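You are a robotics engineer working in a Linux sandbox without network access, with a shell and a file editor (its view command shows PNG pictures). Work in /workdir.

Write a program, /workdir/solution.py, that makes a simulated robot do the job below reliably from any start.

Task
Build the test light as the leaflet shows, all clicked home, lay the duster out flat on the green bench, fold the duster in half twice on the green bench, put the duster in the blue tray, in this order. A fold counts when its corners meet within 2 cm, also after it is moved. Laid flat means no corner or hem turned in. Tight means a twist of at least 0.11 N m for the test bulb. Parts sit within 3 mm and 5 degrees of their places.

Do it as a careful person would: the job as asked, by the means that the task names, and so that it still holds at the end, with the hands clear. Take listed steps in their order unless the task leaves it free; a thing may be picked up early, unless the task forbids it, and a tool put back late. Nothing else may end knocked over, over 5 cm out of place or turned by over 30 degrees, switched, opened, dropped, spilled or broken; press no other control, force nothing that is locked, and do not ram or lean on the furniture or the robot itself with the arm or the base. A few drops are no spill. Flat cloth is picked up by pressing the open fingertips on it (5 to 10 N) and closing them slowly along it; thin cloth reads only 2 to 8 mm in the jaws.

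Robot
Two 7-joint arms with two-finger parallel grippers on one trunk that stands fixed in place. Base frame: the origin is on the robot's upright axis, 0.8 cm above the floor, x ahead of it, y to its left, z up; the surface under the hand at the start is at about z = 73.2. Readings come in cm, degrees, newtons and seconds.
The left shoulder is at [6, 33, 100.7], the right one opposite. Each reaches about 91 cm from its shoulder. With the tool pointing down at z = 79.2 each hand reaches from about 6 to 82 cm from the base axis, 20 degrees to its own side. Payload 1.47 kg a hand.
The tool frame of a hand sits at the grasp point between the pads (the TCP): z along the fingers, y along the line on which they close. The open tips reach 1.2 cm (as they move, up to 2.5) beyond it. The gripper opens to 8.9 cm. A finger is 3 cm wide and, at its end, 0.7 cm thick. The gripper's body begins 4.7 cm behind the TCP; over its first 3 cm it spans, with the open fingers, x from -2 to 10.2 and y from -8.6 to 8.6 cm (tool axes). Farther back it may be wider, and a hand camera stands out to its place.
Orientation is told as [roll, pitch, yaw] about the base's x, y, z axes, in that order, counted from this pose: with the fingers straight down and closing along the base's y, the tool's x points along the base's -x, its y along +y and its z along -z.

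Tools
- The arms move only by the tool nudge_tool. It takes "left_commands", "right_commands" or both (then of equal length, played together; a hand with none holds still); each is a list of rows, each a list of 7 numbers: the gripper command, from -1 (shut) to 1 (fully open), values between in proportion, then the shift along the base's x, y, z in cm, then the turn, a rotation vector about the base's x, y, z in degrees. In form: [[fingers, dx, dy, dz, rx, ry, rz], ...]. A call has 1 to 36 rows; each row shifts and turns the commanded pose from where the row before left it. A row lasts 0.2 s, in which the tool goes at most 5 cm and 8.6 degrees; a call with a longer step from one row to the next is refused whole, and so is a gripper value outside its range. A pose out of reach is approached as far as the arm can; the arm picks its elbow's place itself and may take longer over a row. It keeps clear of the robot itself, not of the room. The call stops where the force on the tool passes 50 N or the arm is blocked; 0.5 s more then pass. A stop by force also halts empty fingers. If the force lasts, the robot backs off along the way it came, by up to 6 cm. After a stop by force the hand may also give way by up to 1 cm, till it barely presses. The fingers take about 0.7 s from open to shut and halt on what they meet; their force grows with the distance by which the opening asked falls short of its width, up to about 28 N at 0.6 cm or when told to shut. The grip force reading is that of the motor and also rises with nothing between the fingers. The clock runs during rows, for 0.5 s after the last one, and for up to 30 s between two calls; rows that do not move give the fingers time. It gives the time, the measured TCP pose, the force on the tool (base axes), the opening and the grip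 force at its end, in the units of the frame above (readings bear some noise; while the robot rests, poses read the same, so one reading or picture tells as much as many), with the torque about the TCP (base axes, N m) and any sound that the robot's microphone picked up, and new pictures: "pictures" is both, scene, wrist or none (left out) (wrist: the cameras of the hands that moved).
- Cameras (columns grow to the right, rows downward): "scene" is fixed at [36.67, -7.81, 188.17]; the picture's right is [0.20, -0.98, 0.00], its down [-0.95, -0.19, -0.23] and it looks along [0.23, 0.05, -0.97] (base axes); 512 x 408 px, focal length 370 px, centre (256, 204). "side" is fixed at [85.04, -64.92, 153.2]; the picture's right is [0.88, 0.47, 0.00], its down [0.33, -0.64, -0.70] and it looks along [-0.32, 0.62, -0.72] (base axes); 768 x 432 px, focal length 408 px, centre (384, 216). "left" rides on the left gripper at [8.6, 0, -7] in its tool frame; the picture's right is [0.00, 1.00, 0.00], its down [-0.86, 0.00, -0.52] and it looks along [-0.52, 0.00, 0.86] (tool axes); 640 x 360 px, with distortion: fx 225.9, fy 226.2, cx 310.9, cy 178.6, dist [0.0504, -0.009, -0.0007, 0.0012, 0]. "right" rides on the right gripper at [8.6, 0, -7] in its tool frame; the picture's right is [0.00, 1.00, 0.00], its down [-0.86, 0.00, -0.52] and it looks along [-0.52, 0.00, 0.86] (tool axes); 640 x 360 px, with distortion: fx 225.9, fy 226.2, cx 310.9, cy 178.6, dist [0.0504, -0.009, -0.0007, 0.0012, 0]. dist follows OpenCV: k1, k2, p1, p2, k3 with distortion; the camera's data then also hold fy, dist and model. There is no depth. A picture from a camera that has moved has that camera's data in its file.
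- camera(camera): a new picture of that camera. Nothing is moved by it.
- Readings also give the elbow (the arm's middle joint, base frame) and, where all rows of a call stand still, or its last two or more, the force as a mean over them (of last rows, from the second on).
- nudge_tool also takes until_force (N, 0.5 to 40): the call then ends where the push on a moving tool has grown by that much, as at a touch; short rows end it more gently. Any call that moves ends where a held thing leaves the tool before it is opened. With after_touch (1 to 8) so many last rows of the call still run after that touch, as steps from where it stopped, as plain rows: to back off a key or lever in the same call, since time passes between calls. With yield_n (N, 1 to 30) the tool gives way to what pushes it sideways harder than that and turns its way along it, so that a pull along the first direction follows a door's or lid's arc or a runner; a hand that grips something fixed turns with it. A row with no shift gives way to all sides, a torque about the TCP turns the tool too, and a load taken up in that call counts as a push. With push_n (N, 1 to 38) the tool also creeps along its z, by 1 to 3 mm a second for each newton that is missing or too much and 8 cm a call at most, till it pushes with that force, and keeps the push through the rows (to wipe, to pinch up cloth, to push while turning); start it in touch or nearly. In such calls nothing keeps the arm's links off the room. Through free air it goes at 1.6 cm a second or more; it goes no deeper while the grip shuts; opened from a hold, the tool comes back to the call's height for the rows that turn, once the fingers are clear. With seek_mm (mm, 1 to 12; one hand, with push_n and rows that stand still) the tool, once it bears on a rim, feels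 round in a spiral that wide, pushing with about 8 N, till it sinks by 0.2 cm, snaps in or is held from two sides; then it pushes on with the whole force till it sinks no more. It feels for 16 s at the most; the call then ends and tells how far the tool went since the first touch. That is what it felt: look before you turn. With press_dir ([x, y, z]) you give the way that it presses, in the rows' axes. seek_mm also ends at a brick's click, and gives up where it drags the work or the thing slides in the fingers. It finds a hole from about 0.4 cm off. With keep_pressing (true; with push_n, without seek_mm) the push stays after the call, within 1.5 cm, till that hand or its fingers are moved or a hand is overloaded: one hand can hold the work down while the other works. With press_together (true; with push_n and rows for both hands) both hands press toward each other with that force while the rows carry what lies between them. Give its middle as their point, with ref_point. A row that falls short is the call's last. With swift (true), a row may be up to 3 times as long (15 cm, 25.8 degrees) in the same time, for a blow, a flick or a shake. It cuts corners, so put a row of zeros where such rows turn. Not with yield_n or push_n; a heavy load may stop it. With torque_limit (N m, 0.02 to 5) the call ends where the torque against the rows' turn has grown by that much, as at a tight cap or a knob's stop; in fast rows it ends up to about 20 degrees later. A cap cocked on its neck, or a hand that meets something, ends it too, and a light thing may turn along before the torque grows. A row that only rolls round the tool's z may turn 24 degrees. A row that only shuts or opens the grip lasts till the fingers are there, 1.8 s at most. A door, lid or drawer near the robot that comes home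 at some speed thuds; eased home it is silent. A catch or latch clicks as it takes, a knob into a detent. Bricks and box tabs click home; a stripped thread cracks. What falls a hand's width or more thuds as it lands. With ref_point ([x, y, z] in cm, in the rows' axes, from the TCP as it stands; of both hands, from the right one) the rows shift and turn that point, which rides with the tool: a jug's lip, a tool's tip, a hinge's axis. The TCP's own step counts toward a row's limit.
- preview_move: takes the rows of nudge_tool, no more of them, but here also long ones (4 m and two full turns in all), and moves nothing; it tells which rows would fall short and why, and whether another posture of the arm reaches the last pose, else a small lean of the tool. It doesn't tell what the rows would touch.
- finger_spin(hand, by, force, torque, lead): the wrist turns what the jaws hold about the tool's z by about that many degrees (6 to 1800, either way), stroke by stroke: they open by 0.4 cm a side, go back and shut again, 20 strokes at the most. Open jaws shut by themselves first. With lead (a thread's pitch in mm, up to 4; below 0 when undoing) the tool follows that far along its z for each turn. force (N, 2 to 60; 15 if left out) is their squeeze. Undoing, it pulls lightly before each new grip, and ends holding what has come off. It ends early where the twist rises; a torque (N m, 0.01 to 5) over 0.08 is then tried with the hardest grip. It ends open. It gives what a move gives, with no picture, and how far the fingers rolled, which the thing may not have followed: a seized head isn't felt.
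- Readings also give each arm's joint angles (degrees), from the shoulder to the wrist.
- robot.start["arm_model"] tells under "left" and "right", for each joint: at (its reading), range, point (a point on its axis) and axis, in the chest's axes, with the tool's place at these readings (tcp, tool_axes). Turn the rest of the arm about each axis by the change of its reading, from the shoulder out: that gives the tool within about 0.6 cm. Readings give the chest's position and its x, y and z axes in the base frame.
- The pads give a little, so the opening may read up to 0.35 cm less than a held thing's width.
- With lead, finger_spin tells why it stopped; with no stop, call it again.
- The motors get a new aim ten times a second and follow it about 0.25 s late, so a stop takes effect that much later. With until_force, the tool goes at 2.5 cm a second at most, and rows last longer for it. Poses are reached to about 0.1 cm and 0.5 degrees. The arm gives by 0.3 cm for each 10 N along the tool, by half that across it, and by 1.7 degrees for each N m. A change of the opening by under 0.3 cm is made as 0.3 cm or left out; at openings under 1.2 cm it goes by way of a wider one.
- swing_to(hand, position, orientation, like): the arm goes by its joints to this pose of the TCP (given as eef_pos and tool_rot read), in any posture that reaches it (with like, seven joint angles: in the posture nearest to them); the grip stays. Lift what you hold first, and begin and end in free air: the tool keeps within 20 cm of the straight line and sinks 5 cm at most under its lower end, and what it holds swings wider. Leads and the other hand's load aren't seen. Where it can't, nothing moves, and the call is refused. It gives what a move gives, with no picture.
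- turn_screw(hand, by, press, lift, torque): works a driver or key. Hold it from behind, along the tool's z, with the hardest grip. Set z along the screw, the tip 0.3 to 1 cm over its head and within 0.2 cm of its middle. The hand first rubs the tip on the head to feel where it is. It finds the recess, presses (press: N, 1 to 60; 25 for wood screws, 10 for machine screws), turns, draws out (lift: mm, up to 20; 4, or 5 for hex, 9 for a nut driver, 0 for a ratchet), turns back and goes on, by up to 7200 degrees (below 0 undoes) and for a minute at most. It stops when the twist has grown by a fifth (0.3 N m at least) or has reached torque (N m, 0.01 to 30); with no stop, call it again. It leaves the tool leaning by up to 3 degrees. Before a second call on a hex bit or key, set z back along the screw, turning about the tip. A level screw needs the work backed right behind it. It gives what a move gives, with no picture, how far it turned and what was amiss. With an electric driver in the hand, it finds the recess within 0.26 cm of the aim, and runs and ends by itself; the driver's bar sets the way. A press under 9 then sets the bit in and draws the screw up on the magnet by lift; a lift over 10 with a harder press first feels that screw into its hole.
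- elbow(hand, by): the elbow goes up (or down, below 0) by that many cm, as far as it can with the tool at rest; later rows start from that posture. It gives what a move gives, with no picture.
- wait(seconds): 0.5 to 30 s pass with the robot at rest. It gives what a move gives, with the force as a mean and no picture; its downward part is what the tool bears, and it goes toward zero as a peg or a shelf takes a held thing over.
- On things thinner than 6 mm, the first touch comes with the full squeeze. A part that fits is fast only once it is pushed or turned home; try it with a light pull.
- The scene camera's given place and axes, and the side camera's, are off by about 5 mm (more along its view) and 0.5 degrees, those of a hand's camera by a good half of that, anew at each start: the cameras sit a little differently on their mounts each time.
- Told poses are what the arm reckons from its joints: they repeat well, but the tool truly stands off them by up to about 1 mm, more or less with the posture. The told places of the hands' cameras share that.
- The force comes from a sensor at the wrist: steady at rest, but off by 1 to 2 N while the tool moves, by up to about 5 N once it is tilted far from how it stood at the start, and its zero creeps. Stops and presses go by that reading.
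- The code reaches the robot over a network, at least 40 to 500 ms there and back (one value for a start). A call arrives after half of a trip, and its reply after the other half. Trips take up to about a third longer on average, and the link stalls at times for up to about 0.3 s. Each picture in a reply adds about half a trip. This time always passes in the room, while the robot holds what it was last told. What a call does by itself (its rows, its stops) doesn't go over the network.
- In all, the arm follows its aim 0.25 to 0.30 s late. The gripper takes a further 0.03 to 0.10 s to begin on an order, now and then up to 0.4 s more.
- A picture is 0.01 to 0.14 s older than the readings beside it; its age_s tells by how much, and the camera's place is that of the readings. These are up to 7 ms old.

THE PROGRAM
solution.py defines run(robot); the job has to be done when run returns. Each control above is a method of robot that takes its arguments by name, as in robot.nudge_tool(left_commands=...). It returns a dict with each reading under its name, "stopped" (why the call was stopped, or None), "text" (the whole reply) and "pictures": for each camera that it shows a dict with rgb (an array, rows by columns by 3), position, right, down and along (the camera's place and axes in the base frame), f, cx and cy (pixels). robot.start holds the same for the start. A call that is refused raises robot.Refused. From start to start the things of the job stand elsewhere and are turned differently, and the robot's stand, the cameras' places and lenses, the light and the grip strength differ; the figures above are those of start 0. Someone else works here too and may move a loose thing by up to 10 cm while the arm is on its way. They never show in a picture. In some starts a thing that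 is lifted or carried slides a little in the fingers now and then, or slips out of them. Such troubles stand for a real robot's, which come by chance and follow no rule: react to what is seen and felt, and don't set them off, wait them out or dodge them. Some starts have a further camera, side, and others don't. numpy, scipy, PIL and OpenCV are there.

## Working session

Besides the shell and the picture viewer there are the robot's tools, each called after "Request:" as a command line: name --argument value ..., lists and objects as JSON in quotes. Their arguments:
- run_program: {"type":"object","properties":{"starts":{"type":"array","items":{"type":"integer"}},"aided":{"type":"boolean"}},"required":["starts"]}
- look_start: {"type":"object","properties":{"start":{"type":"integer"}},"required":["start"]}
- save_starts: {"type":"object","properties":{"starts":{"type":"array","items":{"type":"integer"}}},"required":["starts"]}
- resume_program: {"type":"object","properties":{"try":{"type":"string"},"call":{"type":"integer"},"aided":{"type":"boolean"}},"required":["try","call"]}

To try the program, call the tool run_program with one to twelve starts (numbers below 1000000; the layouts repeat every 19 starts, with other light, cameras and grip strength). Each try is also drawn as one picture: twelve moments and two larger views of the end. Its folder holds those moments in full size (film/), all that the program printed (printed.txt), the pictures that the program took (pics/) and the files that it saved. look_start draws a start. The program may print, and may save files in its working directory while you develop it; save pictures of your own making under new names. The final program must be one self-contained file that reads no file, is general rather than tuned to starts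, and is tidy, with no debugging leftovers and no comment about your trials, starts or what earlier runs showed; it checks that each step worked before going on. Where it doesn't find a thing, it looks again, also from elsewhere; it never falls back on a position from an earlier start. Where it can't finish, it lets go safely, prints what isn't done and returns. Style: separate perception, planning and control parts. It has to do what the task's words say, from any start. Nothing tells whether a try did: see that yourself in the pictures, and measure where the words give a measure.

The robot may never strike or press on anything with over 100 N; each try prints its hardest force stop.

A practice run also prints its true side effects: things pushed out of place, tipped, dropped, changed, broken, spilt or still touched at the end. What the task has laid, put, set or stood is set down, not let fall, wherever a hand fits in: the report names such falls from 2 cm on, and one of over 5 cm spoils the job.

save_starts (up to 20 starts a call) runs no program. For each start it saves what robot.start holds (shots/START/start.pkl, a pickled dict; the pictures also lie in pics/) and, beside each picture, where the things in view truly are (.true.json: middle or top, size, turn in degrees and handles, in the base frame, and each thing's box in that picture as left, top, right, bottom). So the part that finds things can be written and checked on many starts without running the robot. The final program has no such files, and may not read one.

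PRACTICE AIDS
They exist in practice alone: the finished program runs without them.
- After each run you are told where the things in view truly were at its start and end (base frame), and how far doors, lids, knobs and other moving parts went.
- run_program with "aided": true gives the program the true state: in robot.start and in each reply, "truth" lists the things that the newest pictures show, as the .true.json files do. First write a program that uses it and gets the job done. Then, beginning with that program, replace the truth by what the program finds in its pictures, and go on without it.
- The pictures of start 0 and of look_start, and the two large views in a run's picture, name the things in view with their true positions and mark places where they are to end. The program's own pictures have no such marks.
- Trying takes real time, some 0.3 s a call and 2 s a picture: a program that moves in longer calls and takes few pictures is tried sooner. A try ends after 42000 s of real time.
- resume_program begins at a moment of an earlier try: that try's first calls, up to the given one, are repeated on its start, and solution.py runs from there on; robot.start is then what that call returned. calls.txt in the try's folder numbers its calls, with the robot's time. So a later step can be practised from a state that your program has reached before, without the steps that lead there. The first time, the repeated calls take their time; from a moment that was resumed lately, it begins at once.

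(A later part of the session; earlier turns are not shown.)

View /workdir/view/a.png

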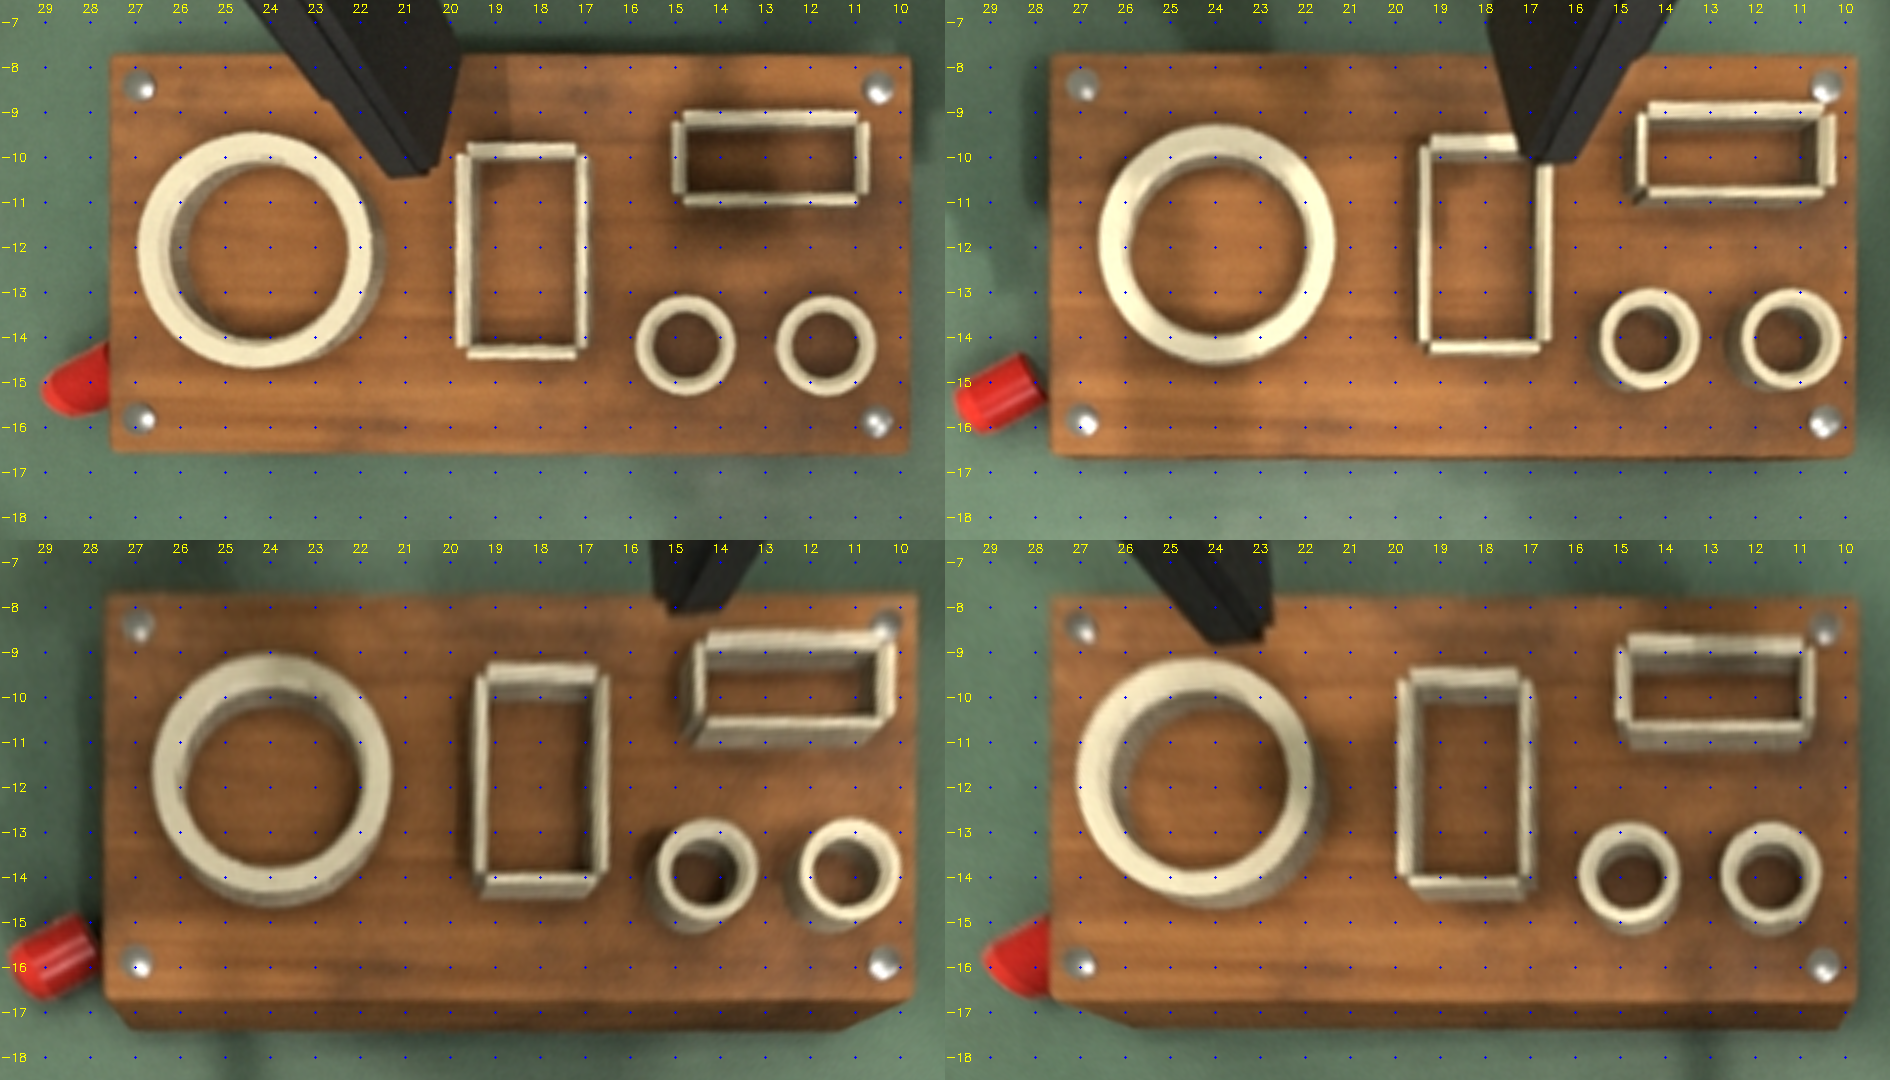

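```bash
cd /workdir
mkdir -p src && cat > src/00_head.py <<'E'
"""Build the test light, lay the duster flat, fold it twice and put it in the tray.

Lengths are in cm and angles in degrees. Poses are 4x4 matrices. All planning is done in the
work frame: its origin lies on the bench top under the middle of the test light's board,
x points to the back of the bench, y to the left and z up.
"""
import itertools
from dataclasses import dataclass, field

import cv2
import numpy as np
from scipy import ndimage, optimize
from scipy.spatial import cKDTree
from scipy.spatial.transform import Rotation

# ======================================================================================
# Geometry
# ======================================================================================

UP = np.array([0.0, 0.0, 1.0])
TOOL_DOWN = np.diag([-1.0, 1.0, -1.0])


class Failure(Exception):
    """A step of the job can't be finished."""


class Mishap(Exception):
    """One action went wrong; the step may look again and go on."""


def unit(v):
    v = np.asarray(v, float)
    return v / np.maximum(np.linalg.norm(v, axis=-1, keepdims=True), 1e-12)


def length(v):
    return np.linalg.norm(v, axis=-1)


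def wrap(angle):
    return (angle + 180) % 360 - 180


def bearing(v):
    v = np.asarray(v)
    return np.degrees(np.arctan2(v[..., 1], v[..., 0]))


def heading(angle):
    a = np.radians(angle)
    return np.stack([np.cos(a), np.sin(a)], -1)


def at_height(xy, z):
    xy = np.asarray(xy, float)[..., :2]
    return np.concatenate([xy, np.zeros_like(xy[..., :1]) + np.asarray(z)[..., None]], -1)


def turn(vector):
    return Rotation.from_rotvec(np.asarray(vector, float), degrees=True).as_matrix()


def turn_vector(rotation):
    return Rotation.from_matrix(rotation).as_rotvec(degrees=True)


def pose_of(position=(0, 0, 0), rotation=np.eye(3)):
    position, rotation = np.asarray(position, float), np.asarray(rotation, float)
    pose = np.zeros(np.broadcast_shapes(position.shape[:-1], rotation.shape[:-2]) + (4, 4))
    pose[..., :3, :3], pose[..., :3, 3], pose[..., 3, 3] = rotation, position, 1
    return pose


def inverse(pose):
    return np.linalg.inv(pose)


def apply(pose, points):
    return np.asarray(points, float) @ pose[:3, :3].T + pose[:3, 3]


def shifted(pose, offset):
    return pose_of(offset) @ pose


def raised(pose, dz):
    return shifted(pose, UP * dz)


def attitude(azimuth, lean=(0, 0)):
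    """Tool rotation: the camera side faces `azimuth`, the fingers lean by the level vector `lean`."""
    return turn([lean[1], -lean[0], 0]) @ turn(UP * (azimuth + 180)) @ TOOL_DOWN


def azimuth_and_lean(rotation):
    axis = rotation[:3, 2]
    lean = unit(axis[:2]) * np.degrees(np.arctan2(length(axis[:2]), -axis[2]))
    return bearing(turn([-lean[1], lean[0], 0]) @ rotation[:3, 0]), lean


def grid(low, high, step):
    """Points of a level raster, indexed [x, y]."""
    return np.stack(np.meshgrid(*(np.arange(a, b + step / 2, step) for a, b in zip(low, high)), indexing="ij"), -1)


E
cat > src/40_arm.py <<'E'
class Arm:
    """Kinematics of one arm in the base frame, for many postures at once."""

    def __init__(self, start, side):
        model, chest = start["arm_model"][side], np.array(start["chest position"])
        self.zero = np.array(model["at"])
        self.low, self.high = np.array(model["range"]).T
        self.points, self.axes = np.array(model["point"]) + chest, unit(model["axis"])
        self.tool = pose_of(np.array(model["tcp"]) + chest, turn(turn_vector(np.array(model["tool_axes"]).T)))
        self.shoulder = self.points[0]

    def chain(self, joints):
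        """Tool poses, joint places and joint axes for postures of shape (n, 7)."""
        motion = np.broadcast_to(np.eye(4), (len(joints), 4, 4))
        places, axes = [], []
        for point, axis, angle in zip(self.points, self.axes, (joints - self.zero).T):
            places.append(motion[:, :3, :3] @ point + motion[:, :3, 3])
            axes.append(motion[:, :3, :3] @ axis)
            rotation = turn(angle[:, None] * axis)
            motion = motion @ pose_of(point - rotation @ point, rotation)
        return motion @ self.tool, np.stack(places, 1), np.stack(axes, 1)

    def solve(self, poses):
        """Elbow-up postures for tool poses (n, 4, 4), and which of them are reached with room to spare."""
        joints = np.tile([0.0, 15, 0, 105, 0, 60, 0], (len(poses), 1))
        wrist = poses[:, :3, 3] - 24 * poses[:, :3, 2]
        joints[:, 0] = bearing(wrist - self.shoulder) * np.sign(self.axes[0, 2])
        tool, _, axes = self.chain(joints)
        roll = np.swapaxes(tool[:, :3, :3], 1, 2) @ poses[:, :3, :3]
        sense = np.sign(np.sum(axes[:, 6] * tool[:, :3, 2], 1))
        joints[:, 6] = sense * np.degrees(np.arctan2(roll[:, 1, 0] - roll[:, 0, 1], roll[:, 0, 0] + roll[:, 1, 1]))
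        free = [0, 1, 3, 4, 5, 6]
        for _ in range(16):
            tool, places, axes = self.chain(joints)
            twist = np.radians(turn_vector(poses[:, :3, :3] @ np.swapaxes(tool[:, :3, :3], 1, 2)))
            error = np.concatenate([(poses[:, :3, 3] - tool[:, :3, 3]) / 30, twist], 1)
            rates = np.concatenate([np.cross(axes, tool[:, None, :3, 3] - places) / 30, axes], 2)[:, free]
            normal = rates @ np.swapaxes(rates, 1, 2) + 2e-3 * np.eye(6)
            step = np.degrees(np.linalg.solve(normal, rates @ error[..., None])[..., 0])
            joints[:, free] += step * np.minimum(1, 20 / (np.abs(step).max(1, keepdims=True) + 1e-9))
        joints[:, [4, 6]] = wrap(joints[:, [4, 6]])
        inside = np.all((joints > self.low + 6) & (joints < self.high - 6), 1)
        return joints, inside & (length(error) < 2e-3) & (joints[:, 3] < 147)


E
cat > dev/t1.py <<'E'
import pickle,time
exec(open('/workdir/src/00_head.py').read()); exec(open('/workdir/src/40_arm.py').read())
np.set_printoptions(precision=0,suppress=True,linewidth=200)
d=pickle.load(open('/workdir/shots/0/start.pkl','rb'))
for side in ('left','right'):
    a=Arm(d,side)
    for lean in ([0,0],[20,0],[45,0],[65,0],[0,65],[45,45],[-25,0],[-45,45]):
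        rs=np.arange(20,95,1.)
        P=pose_of(at_height(a.shoulder[:2]+rs[:,None]*[1,0],77),attitude(bearing(np.array(lean)+[1e-3,0]) if lean!=[-25,0] else 0,lean))
        t=time.time(); q,ok=a.solve(P); t=time.time()-t
        print(side,lean,''.join('.#'[int(o)] for o in ok),rs[ok].max(),q[30],q[ok][-1],'%.3f'%t)
E
python dev/t1.py
```

```text
left [0, 0] ...................##################################...................... 72.0 [ -0.  24.   0. 122.  -0.  35.  -0.] [-0. 71.  0. 37. -0. 72. -0.] 0.010
left [20, 0] ...........................##################################.............. 80.0 [ -0.  19.   0. 139.  -0.   2.  -0.] [-0. 76.  0. 35. -0. 49. -0.] 0.011
left [45, 0] ................................###################################........ 86.0 [ -0.  30.   0. 149.  -0. -45.  -0.] [-0. 81.  0. 39. -0. 14. -0.] 0.008
left [65, 0] .............................#######################################....... 87.0 [ -0.  50.   0. 145.  -0. -80.  -0.] [ -0.  93.   0.  33.  -0. -10.   0.] 0.008
left [0, 65] .......#########################################........................... 67.0 [ 23.  46.   0. 101. -58.  81. 149.] [ 19.  83.   0.  32. -59.  95. 121.] 0.008
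left [45, 45] .......................#########################################........... 83.0 [  18.   28.    0.  134. -106.   57.  160.] [  9.  83.   0.  35. -79.  48. 105.] 0.008
left [-25, 0] ........##################################................................. 61.0 [-0. 40.  0. 92. -0. 73. -0.] [-0. 72.  0. 34. -0. 99. -0.] 0.009
left [-45, 45] .........#######################........................................... 51.0 [ 15.  73.   0.  47. -30. 117. 151.] [ 15.  78.   0.  38. -31. 120. 149.] 0.008
right [0, 0] ...................##################################...................... 72.0 [  0.  24.   0. 122.   0.  35.   0.] [ 0. 71.  0. 37. -0. 72.  0.] 0.008
right [20, 0] ...........................##################################.............. 80.0 [  0.  19.   0. 139.  -0.   2.   0.] [ 0. 76.  0. 36. -0. 49.  0.] 0.008
right [45, 0] ................................###################################........ 86.0 [  0.  30.   0. 149.   0. -45.   0.] [ 0. 81.  0. 39. -0. 14.  0.] 0.009
right [65, 0] .............................#######################################....... 87.0 [  0.  50.   0. 145.   0. -80.   0.] [  0.  93.   0.  33.   0. -10.  -0.] 0.008
right [0, 65] .......#########################################........................... 67.0 [ -23.   45.    0.  101.   58.   81. -149.] [ -19.   83.    0.   32.   59.   95. -121.] 0.008
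right [45, 45] .......................#########################################........... 83.0 [ -18.   28.    0.  134.  106.   57. -160.] [  -9.   83.    0.   35.   79.   48. -105.] 0.008
right [-25, 0] ........##################################................................. 61.0 [ 0. 40.  0. 92.  0. 73.  0.] [ 0. 72.  0. 34.  0. 99.  0.] 0.008
right [-45, 45] .........#######################........................................... 51.0 [ -15.   73.    0.   48.   30.  117. -151.] [ -15.   78.    0.   38.   31.  120. -149.] 0.008
```

```bash
cd /workdir && python - <<'E'
s=open('src/40_arm.py').read()
s=s.replace("        free = [0, 1, 3, 4, 5, 6]\n","        ease = np.array([1, 1, 0.5, 1, 1, 1, 1])\n")
s=s.replace("axes], 2)[:, free]","axes], 2) * ease[:, None]").replace("2e-3 * np.eye(6)","1e-3 * np.eye(7)")
s=s.replace("step = np.degrees(np","step = ease * np.degrees(np").replace("joints[:, free] +=","joints +=").replace("(joints[:, 3] < 147)","(joints[:, 3] > 34)")
open('src/40_arm.py','w').write(s)
E
python dev/t1.py | head -8
cat > src/20_view.py <<'E'
# ======================================================================================
# Perception
# ======================================================================================


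class View:
    """One picture with the camera that took it, placed in the work frame."""

    def __init__(self, picture, pose, tool=None, opening=None):
        self.rgb = np.ascontiguousarray(picture["rgb"])
        self.focal = np.array([picture["f"], picture.get("fy", picture["f"])])
        self.centre = np.array([picture["cx"], picture["cy"]])
        self.distortion = np.array(picture.get("dist", np.zeros(5)), float)
        self.pose, self.tool, self.opening = pose, tool, opening

    @staticmethod
    def told_pose(picture):
        axes = np.column_stack([picture["right"], picture["down"], picture["along"]])
        return pose_of(picture["position"], turn(turn_vector(axes)))

    @property
    def eye(self):
        return self.pose[:3, 3]

    def project(self, points):
        local = (np.asarray(points, float) - self.eye) @ self.pose[:3, :3]
        x, y = np.moveaxis(local[..., :2] / np.maximum(local[..., 2:], 0.2), -1, 0)
        k1, k2, p1, p2, k3 = self.distortion
        r = np.minimum(x * x + y * y, 4)
        gain = 1 + r * (k1 + r * (k2 + r * k3)) + 2 * np.clip(p1 * y + p2 * x, -0.1, 0.1)
        return np.stack([x * gain + p2 * r, y * gain + p1 * r], -1) * self.focal + self.centre

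    def rays(self, pixels):
        flat = ((np.asarray(pixels, float) - self.centre) / self.focal).reshape(-1, 1, 2)
        ideal = cv2.undistortPoints(flat, np.eye(3), self.distortion).reshape(np.shape(pixels))
        return unit(at_height(ideal, 1)) @ self.pose[:3, :3].T

    def on_level(self, pixels, z):
        """Where the pixels' rays meet the level plane at height z."""
        rays = self.rays(pixels)
        return self.eye + rays * (z - self.eye[2]) / np.minimum(rays[..., 2:], -1e-3)

    def sample(self, image, points, outside=0.0):
        """Values of an image of this view at the given points."""
        pixels = self.project(points).astype(np.float32)
        table = pixels.reshape(-1, pixels.shape[-2], 2)
        values = cv2.remap(image, table, None, cv2.INTER_LINEAR, borderValue=(outside,) * 4)
        return values.reshape(pixels.shape[:-1] + image.shape[2:])


E
cat > src/60_hand.py <<'E'
# ======================================================================================
# Control
# ======================================================================================


class Link:
    """The connection to the robot; it keeps the newest readings and the sounds heard."""

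    def __init__(self, robot):
        self.robot, self.reading = robot, robot.start

    def call(self, name, **arguments):
        try:
            reply = getattr(self.robot, name)(**arguments)
        except self.robot.Refused as refusal:
            raise Mishap(f"{name} was refused: {refusal}") from None
        if "left_eef_pos" in reply:
            self.reading = reply
        return reply


class Hand:
    """Moves one hand and takes pictures with its camera, all in the work frame."""

    def __init__(self, link, side):
        self.link, self.side = link, side
        self.arm = Arm(link.robot.start, side)
        self.frame = np.eye(4)
        self.asked = FULL_OPENING
        self.mount = inverse(self.pose) @ View.told_pose(link.robot.start["pictures"][side])

    def read(self, name):
        return np.array(self.link.reading[f"{self.side}_{name}"])

    @property
    def pose(self):
        rotation = Rotation.from_euler("xyz", self.read("tool_rot"), degrees=True).as_matrix() @ TOOL_DOWN
        return inverse(self.frame) @ pose_of(self.read("eef_pos"), rotation)

    @property
    def opening(self):
        return float(self.read("gripper_width"))

    @property
    def shoulder(self):
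        return apply(inverse(self.frame), self.arm.shoulder)

    def outward(self, point):
        return bearing(np.asarray(point)[..., :2] - self.shoulder[:2])

    def way(self, start, end, step):
        """Poses from start to end, turning the wrist the way round that keeps it off its stops."""
        ends = []
        for pose in (start, end):
            (azimuth, lean), middle = azimuth_and_lean(pose), self.outward(pose[:3, 3])
            ends.append(np.r_[pose[:3, 3], middle + wrap(azimuth - middle), lean])
        change = ends[1] - ends[0]
        count = int(np.ceil(max(1, length(change[:3]) / step, (abs(change[3]) + length(change[4:])) / 8.4)))
        return [pose_of(s[:3], attitude(s[3], s[4:])) for s in np.linspace(*ends, count + 1)[1:]]

    def row(self, start, end, opening=None):
        """One row of a move, in the robot's axes."""
        if opening is not None:
            self.asked = opening
        shift = self.frame[:3, :3] @ (end[:3, 3] - start[:3, 3])
        twist = self.frame[:3, :3] @ turn_vector(end[:3, :3] @ start[:3, :3].T)
        return [float(v) for v in (np.clip(2 * self.asked / FULL_OPENING - 1, -1, 1), *shift, *twist)]

    def play(self, rows, **options):
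        for first in range(0, len(rows), 36):
            reply = self.link.call("nudge_tool", **{f"{self.side}_commands": rows[first:first + 36]}, **options)
            if reply["stopped"]:
                break
        return reply

    def move(self, *stations, opening=None, step=4.5, **options):
        """Straight moves through the stations; an unasked stop is a mishap."""
        poses = [self.pose]
        for station in stations:
            poses += self.way(poses[-1], station, step)
        reply = self.play([self.row(a, b, opening) for a, b in zip(poses, poses[1:])], **options)
        if reply["stopped"] and not ("until_force" in options and "asked" in reply["stopped"]):
            raise Mishap(reply["stopped"])
        return reply

    def fingers(self, *openings, **options):
        """Drives the fingers through the openings, a row each, with the hand at rest."""
        return self.play([self.row(np.eye(4), np.eye(4), opening) for opening in openings], **options)

    def swing(self, pose):
        """Goes to the pose by the joints, ending with the elbow up."""
        target = self.frame @ pose
        angles = Rotation.from_matrix(target[:3, :3] @ TOOL_DOWN).as_euler("xyz", degrees=True)
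        reply = self.link.call("swing_to", hand=self.side, position=target[:3, 3].tolist(),
                               orientation=angles.tolist(), like=self.arm.solve(target[None])[0][0].tolist())
        if reply["stopped"]:
            raise Mishap(reply["stopped"])

    def view(self):
        picture = self.link.call("camera", camera=self.side)["pictures"][self.side]
        return View(picture, self.pose @ self.mount, self.pose, self.opening)


E
cat > src/10_models.py <<'E'
FULL_OPENING = 8.88


def tip_reach(opening):
    """How far the fingertips stand beyond the TCP."""
    return np.interp(opening, [0, 2.2, 3.3, 4.39, 5.5, 6.68, 7.8, 8.88], [2.5, 2.54, 2.48, 2.37, 2.2, 1.96, 1.63, 1.22])


E
cat > dev/hooks.py <<'E'

# ---------------- dev hooks ----------------
import os,time,json,glob,pickle
np.set_printoptions(precision=2,suppress=True,linewidth=190)
_T0=time.time(); _LOG=open('log.txt','w') if 'runs' in os.getcwd() else None
def log(*a): print('%4.0f'%(time.time()-_T0),*a,file=_LOG,flush=True)
def start_id(): return int(os.getcwd().split('start')[-1].split('_')[0])
def shot_truth(i):
    T={}
    for f in glob.glob(f'/workdir/shots/{i}/pics/*.true.json'):
        for t in json.load(open(f))['things']:
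            if t['name']=='blue tray' and 'top' not in t: continue
            T[t['name']]=t
    return T
def true_frame(T):
    b=T['green bench']; return pose_of(b['top'],turn(UP*(b['yaw']+90)))@pose_of([-12.2,18.7,0])
TRUTH={}; _N=[0]
_call=Link.call
def _logged(self,name,**kw):
    _N[0]+=1
    try: r=_call(self,name,**kw)
    except Mishap as e: log('   #',_N[0],e); raise
    for t in r.get('truth') or []:
        if t['name']=='blue tray' and 'top' not in t: continue
        TRUTH[t['name']]=t
    if r.get('stopped') and 'asked' not in r['stopped']: log('   #',_N[0],name,'STOPPED',r['stopped'])
    return r
Link.call=_logged
_V=[0]
def keep(v,tag,**extra):
    os.makedirs('v',exist_ok=True)
    d=dict(png=cv2.imencode('.png',v.rgb[...,::-1])[1],f=v.focal[0],fy=v.focal[1],cx=v.centre[0],cy=v.centre[1],dist=v.distortion,pose=v.pose,tool=v.tool,opening=v.opening,truth=dict(TRUTH),call=_N[0],**extra)
    pickle.dump(d,open('v/%03d_%s.pkl'%(_V[0],tag),'wb')); _V[0]+=1
def loadv(f):
    d=pickle.load(open(f,'rb')); d['rgb']=cv2.imdecode(d['png'],1)[...,::-1]; v=View(d,d['pose'],d['tool'],d['opening']); v.d=d; return v
E
cat > build.sh <<'E'
#!/bin/bash
cd /workdir
if [ $# -eq 0 ]; then cat src/*.py > solution.py; else cat src/*.py dev/hooks.py "$@" > solution.py; fi
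cat src/*.py dev/hooks.py > dev/lib.py
python -m py_compile solution.py
E
chmod +x build.sh
cat > dev/e1.py <<'E'
def run(robot):
    L=Link(robot); T=shot_truth(start_id()); F=true_frame(T)
    l,r=Hand(L,'left'),Hand(L,'right'); l.frame=r.frame=F
    def sw(h,p):
        t=time.time(); c=L.reading['clock']; h.swing(p); log('swing',h.side,h.arm.solve((F@p)[None])[0][0],h.read('joint angles'),h.pose[:3,3]-p[:3,3],L.reading['clock']-c,time.time()-t)
    G=pose_of([-12,16,17],attitude(0))
    sw(r,pose_of([-20,-20,28],attitude(40))); sw(l,G)
    # right camera looks level at the left fingers
    R=attitude(40,heading(40)*121.2)
    R=attitude(-130,heading(50)*58.8)
    P=pose_of(G[:3,3]+[*(-heading(50)*19),3]-R@r.mount[:3,3],R); log(r.arm.solve((F@P)[None]))
    sw(r,P)
    for az,ws in ((50,(8.88,4.4,1.5,0)),(-40,(0,8.88))):
        l.move(pose_of(G[:3,3],attitude(az))); log('yaw',l.read('joint angles'))
        for w in ws:
            l.fingers(w,w,w); keep(r.view(),'grip',other=l.pose,w=l.opening)
    log('before roll',l.read('joint angles'))
    l.play([[1,0,0,0,0,0,20]]*4); log('roll',l.read('joint angles'))
    # commanded or measured?
    p0=l.pose[:3,3]; tot=np.zeros(3)
    for d in ([0,3,1],[0,0,0],[0,0,0],[2,0,0],[0,0,0],[0.05,0,0],[0.05,0,0],[0.05,0,0],[0.05,0,0],[0,0,-3],[0,0,0],[0,0,0]):
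        l.play([l.row(np.eye(4),pose_of(d))]); tot+=d; log(d,l.pose[:3,3]-p0-tot)
    L.call('wait',seconds=1); log('wait',l.pose[:3,3]-p0-tot)
    l.move(shifted(l.pose,[0,12,0])); a=l.pose@l.mount; pic=L.call('camera',camera='left')['pictures']['left']; log('settle',(inverse(F)@View.told_pose(pic))[:3,3]-a[:3,3])
    log(L.call('elbow',hand='left',by=10)['text']); 
    sw(l,pose_of([-18,45,28],attitude(0)))
    sw(r,pose_of([-5,-10,20],attitude(0)))
    for name,azs in (('pilot neon',(20,110)),('probe terminal',(-100,80,170)),('fuse bridge',(80,-100,170)),('switch module',(-90,170)),('bulb holder',(170,)),('test bulb',(160,)),('skirt ring',(150,))):
        c=apply(inverse(F),T[name]['centre']); log(name,c)
        for az in azs:
            R=attitude(az,-heading(az)*18); h=7 if name in('bulb holder','test bulb','switch module') else 4.3
            P=pose_of(np.r_[c[:2]-heading(az)*3,h+1.2],R); ok=r.arm.solve((F@P)[None])[1][0]; log(az,ok)
            if not ok:
                R=attitude(az); P=pose_of(np.r_[c[:2],h+1.2],R)
                if not r.arm.solve((F@P)[None])[1][0]: continue
            sw(r,raised(P,8)); r.move(P); L.call('wait',seconds=.5); keep(r.view(),name.split()[-1],c=c); r.move(raised(P,8))
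E
./build.sh dev/e1.py
```

```text
left [0, 0] .....################################################...................... 72.0 [ -0.  24.  -0. 122.  -0.  35.  -0.] [ 0. 71. -0. 37. -0. 72. -0.] 0.009
left [20, 0] ............#################################################.............. 80.0 [ -0.  19.  -0. 139.  -0.   2.  -0.] [ 0. 76. -0. 35. -0. 49. -0.] 0.009
left [45, 0] ...............####################################################........ 86.0 [ -0.  30.   0. 149.  -0. -45.  -0.] [ 0. 81. -0. 39.  0. 14. -0.] 0.009
left [65, 0] .........................##########################################........ 86.0 [ -0.  50.   0. 145.  -0. -80.  -0.] [ -0.  86.   0.  45.  -0. -16.  -0.] 0.009
left [0, 65] ......#########################################............................ 66.0 [ 28.  46.  -6. 101. -54.  78. 147.] [ 22.  77.  -8.  44. -52.  90. 124.] 0.009
left [45, 45] ....................############################################........... 83.0 [  26.   28.   -8.  133. -105.   53.  161.] [ 13.  83. -15.  36. -63.  43. 104.] 0.008
left [-25, 0] ##########################################................................. 61.0 [-0. 40. -0. 92. -0. 73. -0.] [ 0. 72. -0. 34. -0. 99. -0.] 0.008
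left [-45, 45] ........########################........................................... 51.0 [ 16.  73.  -4.  48. -28. 116. 150.] [ 16.  78.  -4.  39. -28. 119. 147.] 0.008
```

Request:
run_program --starts '[0]'

```text
start 0: the program crashed; ended at 7 s after 3 calls; force stops 0; side effects: none; picture: runs/010_start0/film.png
truly, at the start (base frame, cm): skirt ring middle [49.9, 7.2, 74.1], turned -20.0 degrees; bulb holder middle [47.7, -13.7, 75.2], turned -111.0 degrees; test bulb middle [46.7, -5.9, 75.1], turned -150.0 degrees; switch module middle [41.1, -17.2, 74.4], turned -87.0 degrees; fuse bridge middle [73.8, -14.7, 73.9], turned 166.0 degrees; pilot neon middle [56.5, 2.7, 73.9], turned -66.0 degrees; probe terminal middle [74.8, -7.2, 73.9], turned -104.0 degrees; duster middle [63.7, 20.2, 75.1], its own corners [[54.6, 23.7, 73.3], [59.8, 17.1, 73.3], [67.5, 6.4, 74.4], [69.7, 28.3, 73.3]], 32% lying open; green bench top [69.8, -27.5, 73.2], turned -94.0 degrees; blue tray top [60.3, 47.0, 73.6], turned -94.0 degrees; solder reel middle [55.4, -38.4, 77.5], turned -94.0 degrees; folded beige shorts middle [52.0, -40.7, 75.6], turned -93.0 degrees; folded beige shorts middle [50.0, -42.1, 74.0], turned -96.0 degrees; red tape middle [48.3, -46.4, 77.4], turned -94.0 degrees
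truly, at the end (base frame, cm): skirt ring middle [49.9, 7.2, 74.1], turned -20.0 degrees; bulb holder middle [47.7, -13.7, 75.2], turned -111.0 degrees; test bulb middle [46.7, -5.9, 75.1], turned -150.0 degrees; switch module middle [41.1, -17.2, 74.4], turned -87.0 degrees; fuse bridge middle [73.8, -14.7, 73.9], turned 166.0 degrees; pilot neon middle [56.5, 2.7, 73.9], turned -66.0 degrees; probe terminal middle [74.8, -7.2, 73.9], turned -104.0 degrees; duster middle [63.7, 20.2, 75.1], its own corners [[54.6, 23.7, 73.3], [59.8, 17.1, 73.3], [67.5, 6.4, 74.4], [69.7, 28.3, 73.3]], 32% lying open; green bench top [69.8, -27.5, 73.2], turned -94.0 degrees; blue tray top [60.3, 47.0, 73.6], turned -94.0 degrees; solder reel middle [55.4, -38.4, 77.5], turned -94.0 degrees; folded beige shorts middle [52.0, -40.7, 75.6], turned -93.0 degrees; red tape middle [48.3, -46.4, 77.4], turned -94.0 degrees; folded beige shorts middle [50.0, -42.1, 74.0], turned -96.0 degrees; blue tray middle [60.3, 47.0, 74.6], turned -94.0 degrees
Traceback (most recent call last):
  File "solution.py", line 359, in run
    sw(r,P)
    ~~^^^^^
  File "solution.py", line 352, in sw
    t=time.time(); c=L.reading['clock']; h.swing(p); log('swing',h.side,h.arm.solve((F@p)[None])[0][0],h.read('joint angles'),h.pose[:3,3]-p[:3,3],L.reading['clock']-c,time.time()-t)
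                                         ~~~~~~~^^^
  File "solution.py", line 303, in swing
    reply = self.link.call("swing_to", hand=self.side, position=target[:3, 3].tolist(),
  File "solution.py", line 333, in _logged
    try: r=_call(self,name,**kw)
           ~~~~~^^^^^^^^^^^^^^^^
  File "solution.py", line 225, in call
    raise Mishap(f"{name} was refused: {refusal}") from None
<run_path>.Mishap: swing_to was refused: it found no way there; nothing moved
```

```bash
cd /workdir && cat runs/010_start0/log.txt
```

```text
   2 swing right [ 11.53 -30.55  -0.   137.72   0.    72.83 -24.47] [ 11.7 -30.3  -0.2 137.6   0.   73.  -24.5] [ 0.    0.01 -0.04] 2.9 2.3215370178222656
   6 swing left [ 29.91   7.12  -0.   119.54  -0.01  53.35  25.9 ] [ 32.9   7.3  -3.1 119.5   0.6  53.4  25.5] [ 0.   -0.   -0.09] 4.0 3.204008102416992
   6 (array([[  53.58,   -3.88,  -10.78,  156.92,   -4.42,  -31.91, -178.51]]), array([False]))
   6    # 3 swing_to was refused: it found no way there; nothing moved
```

```bash
cd /workdir && sed -i 's/R=attitude(-130,heading(50)\*58.8)/R=attitude(-95,heading(85)*45)/; s/-heading(50)\*19),3\]/-heading(85)*19),1]/; s/((50,(8.88,4.4,1.5,0)),(-40,(0,8.88)))/((85,(8.88,4.4,1.5,0)),(-5,(0,8.88)))/' dev/e1.py && ./build.sh dev/e1.py
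```

```text
(no output)
```

Request:
run_program --starts '[0]' --aided true

```text
start 0: the program ran to its end; ended at 128 s after 96 calls; force stops 0; side effects: none; picture: runs/011_start0/film.png
truly, at the start (base frame, cm): skirt ring middle [49.9, 7.2, 74.1], turned -20.0 degrees; bulb holder middle [47.7, -13.7, 75.2], turned -111.0 degrees; test bulb middle [46.7, -5.9, 75.1], turned -150.0 degrees; switch module middle [41.1, -17.2, 74.4], turned -87.0 degrees; fuse bridge middle [73.8, -14.7, 73.9], turned 166.0 degrees; pilot neon middle [56.5, 2.7, 73.9], turned -66.0 degrees; probe terminal middle [74.8, -7.2, 73.9], turned -104.0 degrees; duster middle [63.7, 20.2, 75.1], its own corners [[54.6, 23.7, 73.3], [59.8, 17.1, 73.3], [67.5, 6.4, 74.4], [69.7, 28.3, 73.3]], 32% lying open; green bench top [69.8, -27.5, 73.2], turned -94.0 degrees; blue tray top [60.3, 47.0, 73.6], turned -94.0 degrees; solder reel middle [55.4, -38.4, 77.5], turned -94.0 degrees; folded beige shorts middle [52.0, -40.7, 75.6], turned -93.0 degrees; folded beige shorts middle [50.0, -42.1, 74.0], turned -96.0 degrees; red tape middle [48.3, -46.4, 77.4], turned -94.0 degrees
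truly, at the end (base frame, cm): skirt ring middle [49.9, 7.2, 74.1], turned -20.0 degrees; bulb holder middle [47.7, -13.7, 75.2], turned -111.0 degrees; test bulb middle [46.7, -5.9, 75.1], turned -150.0 degrees; switch module middle [41.1, -17.2, 74.4], turned -87.0 degrees; fuse bridge middle [73.8, -14.7, 73.9], turned 166.0 degrees; pilot neon middle [56.5, 2.7, 73.9], turned -66.0 degrees; probe terminal middle [74.8, -7.2, 73.9], turned -104.0 degrees; duster middle [63.7, 20.2, 75.1], its own corners [[54.6, 23.7, 73.3], [59.8, 17.1, 73.3], [67.5, 6.4, 74.4], [69.7, 28.3, 73.3]], 32% lying open; green bench top [69.8, -27.5, 73.2], turned -94.0 degrees; blue tray top [60.3, 47.0, 73.6], turned -94.0 degrees; blue tray middle [60.3, 47.0, 74.6], turned -94.0 degrees; leaflet middle [93.1, -8.1, 86.5], turned -97.0 degrees; solder reel middle [55.4, -38.4, 77.5], turned -94.0 degrees
```

```bash
cd /workdir && cat runs/011_start0/log.txt
```

```text
   2 swing right [ 11.53 -30.55  -0.   137.72   0.    72.83 -24.47] [ 11.2 -30.4   0.2 137.7   0.2  72.9 -24.8] [ 0.01 -0.03 -0.05] 2.9 2.38120436668396
   6 swing left [ 29.91   7.12  -0.   119.54  -0.01  53.35  25.9 ] [ 29.7   7.1   0.2 119.6  -0.1  53.3  26. ] [-0.03  0.02 -0.04] 4.1 3.2048325538635254
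   6 (array([[ 27.76,   2.88,   4.07, 131.35,  70.78,  34.33,  73.46]]), array([ True]))
   8 swing right [ 27.76   2.88   4.07 131.35  70.78  34.33  73.46] [ 23.    2.9   8.9 131.3  70.4  34.2  73.9] [0.   0.03 0.03] 2.6999999999999993 2.166146755218506
  10 yaw [ 33.7   7.1  -4.  119.6   0.6  53.3 110.8]
  19 yaw [ 27.9   7.1   2.1 119.6  -0.5  53.3  21.1]
  22 before roll [ 27.9   7.1   2.1 119.6  -0.4  53.3  21.3]
  23 roll [ 31.7   7.1  -1.8 119.6   0.2  53.4 101.1]
  24 [0, 3, 1] [-0.05 -0.06  0.03]
  25 [0, 0, 0] [ 0.   -0.05  0.06]
  25 [0, 0, 0] [ 0.   -0.05  0.06]
  26 [2, 0, 0] [ 0.02 -0.02 -0.02]
  26 [0, 0, 0] [ 0.02 -0.    0.  ]
  27 [0.05, 0, 0] [-0.03 -0.01  0.  ]
  28 [0.05, 0, 0] [ 0.03  0.01 -0.02]
  28 [0.05, 0, 0] [-0.02  0.01 -0.02]
  29 [0.05, 0, 0] [0.01 0.04 0.01]
  30 [0, 0, -3] [ 0.02 -0.05  0.01]
  30 [0, 0, 0] [ 0.01 -0.03  0.  ]
  31 [0, 0, 0] [ 0.01 -0.04  0.01]
  32 wait [ 0.01 -0.04  0.  ]
  34 settle [-0.08  0.06  0.01]
  34 clock: 40.4
left_eef_pos: [51.3, 23.64, 88.16]
left_tool_rot: [0.0, 0.1, -108.8]
left_wrist_force: [0.0, -0.2, -0.1]
left_ft_torque: [0.03, -0.01, 0.01]
left_gripper_width: 8.88
left_grasp_force: 0.2
left_joint angles: [20.7, 4.9, -9.1, 126.1, 0.9, 49.1, 82.2]
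left_elbow: [13.5, 31.1, 129.39]
left hand out of reach, approached as far as the arm can: row 1
right_eef_pos: [46.83, 0.9, 92.41]
right_tool_rot: [0.0, -44.9, 81.1]
right_wrist_force: [-0.3, 0.3, 0.0]
right_ft_torque: [-0.07, 0.0, -0.07]
right_gripper_width: 8.88
right_grasp_force: 0.1
right_joint angles: [23.0, 2.9, 8.9, 131.4, 70.3, 34.2, 73.7]
right_elbow: [11.78, -29.67, 129.71]
chest position: [-0.0, 0.01, 100.68]
chest axes: [[1.0, 0.0, 0.0], [0.0, 1.0, 0.0], [0.0, 0.0, 1.0]]
  36 swing left [ -7.69 -17.85  -0.   127.65  -0.    70.21 -11.69] [ -7.1 -17.8  -0.5 127.6  -0.2  70.3 -11.6] [-0.01 -0.05  0.01] 2.6000000000000014 2.093971014022827
  38 swing right [ 18.02   7.07  -0.   114.34   0.    58.59  22.02] [ 16.7   7.1   1.3 114.3  -0.2  58.6  21.9] [ 0.06 -0.03  0.04] 2.200000000000003 1.7567200660705566
  38 pilot neon [-3.17 10.5   0.7 ]
  38 20 True
  40 swing right [33.66 44.49  0.52 67.26  5.16 85.44 16.9 ] [33.5 44.6  0.9 67.   4.8 85.5 17. ] [ 0.05 -0.04  0.02] 2.5 1.910597562789917
  44 110 True
  45 swing right [ 39.54  37.94  -1.47  80.1  -16.76  69.81 -60.78] [ 38.9  37.9  -0.6  80.1 -17.4  69.9 -60.4] [ 0.04 -0.02  0.09] 2.299999999999997 1.8020765781402588
  49 probe terminal [15.77  1.9   0.7 ]
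  49 -100 True
  52 swing right [ 17.28  62.13   2.25  41.72  14.33  67.06 117.61] [ 18.9  62.1  -2.   41.7  18.4  67.3 116.3] [0.03 0.02 0.05] 4.299999999999997 3.2732150554656982
  55 80 False
  55 170 True
  60 swing right [  22.79   57.1    -1.7    51.88  -10.83   56.82 -139.14] [  21.1   57.     1.7   51.9  -14.3   57.  -137.8] [-0.    0.03  0.06] 5.800000000000011 4.390410423278809
  63 fuse bridge [15.3  -5.65  0.7 ]
  63 80 False
  65 swing right [ 15.1   57.39   0.01  46.46  -0.01  76.15 -60.9 ] [ 15.6  57.2  -1.3  46.9   1.1  75.8 -61.1] [ 0.05 -0.08 -0.02] 2.299999999999997 1.7065343856811523
  68 -100 True
  71 swing right [ 11.41  50.62   2.24  61.72  16.48  60.46 109.45] [ 11.9  50.5   1.4  61.9  17.3  60.3 109.2] [ 0.   -0.01  0.  ] 4.1000000000000085 3.152841329574585
  74 170 True
  78 swing right [  17.16   46.62   -1.59   70.53  -10.57   47.7  -143.69] [  16.1   46.6    0.    70.4  -12.2   48.  -142.8] [-0.02  0.    0.04] 5.700000000000003 4.2349162101745605
  82 switch module [-17.15 -10.43   1.2 ]
  82 -90 True
  86 swing right [ 20.37 -12.03   1.2  145.35  25.27  41.53  97.26] [ 19.1 -12.1   2.6 145.5  25.4  41.4  97.4] [-0.02  0.01 -0.02] 5.5 4.264687538146973
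  89 170 True
  93 swing right [  25.77  -13.72   -0.69  148.91  -21.57   32.51 -123.89] [  26.4  -13.7   -1.4  149.   -22.1   32.3 -123.7] [ 0.03 -0.01 -0.02] 5.099999999999994 3.801046371459961
  96 bulb holder [-10.81  -6.48   2.  ]
  96 170 True
  97 swing right [  27.18    0.19   -1.51  134.19  -21.     33.37 -123.96] [  25.6    0.3    0.1  133.9  -20.9   33.8 -124. ] [-0.01  0.05  0.  ] 1.0999999999999943 0.9182119369506836
 100 test bulb [-12.35   1.24   1.9 ]
 100 160 True
 101 swing right [  37.71    6.45   -2.1   125.08  -23.32   41.57 -103.73] [  29.6    6.5    6.2  125.   -24.5   41.9 -102.8] [-0.    0.02 -0.01] 1.2000000000000028 0.9392156600952148
 104 skirt ring [-10.07  14.53   0.9 ]
 104 150 True
 105 swing right [ 47.07  28.94  -2.26  96.55 -20.94  52.94 -88.39] [ 45.1  28.9   0.1  96.5 -22.2  53.2 -87.7] [-0.06  0.02 -0.02] 1.4000000000000057 1.0334060192108154
```

```bash
cd /workdir && cat > /tmp/w.py <<'E'
import sys
sys.path.insert(0,'dev')
from lib import *
from mont import mont
ims=[]
for f in sorted(glob.glob('runs/011_start0/v/*grip.pkl')):
    v=loadv(f); O=v.d['other']; k=30
    e=apply(inverse(O),v.eye); ax=0 if abs(e[0])>abs(e[1]) else 1
    g=grid((-13,-10.5),(4,10.5),1/k); P=np.zeros(g.shape[:2]+(3,)); P[...,2]=g[...,0]; P[...,1-ax]=g[...,1]
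    P[...,ax]=np.sign(e[ax])*(1.5 if ax==0 else v.d['w']/2+0.6)
    im=v.sample(v.rgb[...,::-1].copy(),apply(O,P)); im=(255*(im/255)**0.6).astype(np.uint8)
    for z in range(-13,4):
        cv2.putText(im,str(z),(0,(z+13)*k+4),0,.4,(0,0,255))
        for y in range(-10,11): cv2.circle(im,(int((y+10.5)*k),(z+13)*k),2 if y%5==0 else 1,(0,0,255),-1)
    ims.append(im); print(e,v.d['w'])
cv2.imwrite('view/a.png',mont(ims,3))
ims=[]
for f in sorted(glob.glob('runs/011_start0/v/*.pkl')):
    v=loadv(f)
    if 'c' not in v.d: continue
    s=150 if any(k in f for k in('bulb','holder','ring','module')) else 70
    im=cv2.getRectSubPix(v.rgb[...,::-1].copy(),(s,s),tuple(v.project(v.d['c']))); ims.append(cv2.resize(im,(330,330),interpolation=cv2.INTER_CUBIC)[::-1,::-1])
cv2.imwrite('view/b.png',mont(ims,6))
E
python /tmp/w.py
```

```text
[-19.02   0.    -1.09] 8.88
[-19.02  -0.02  -1.09] 4.45
[-19.02   0.    -1.09] 1.52
[-19.02   0.    -1.09] 0.0
[ 0.04 18.99 -1.12] 0.0
[ 0.04 18.99 -1.12] 8.88
```

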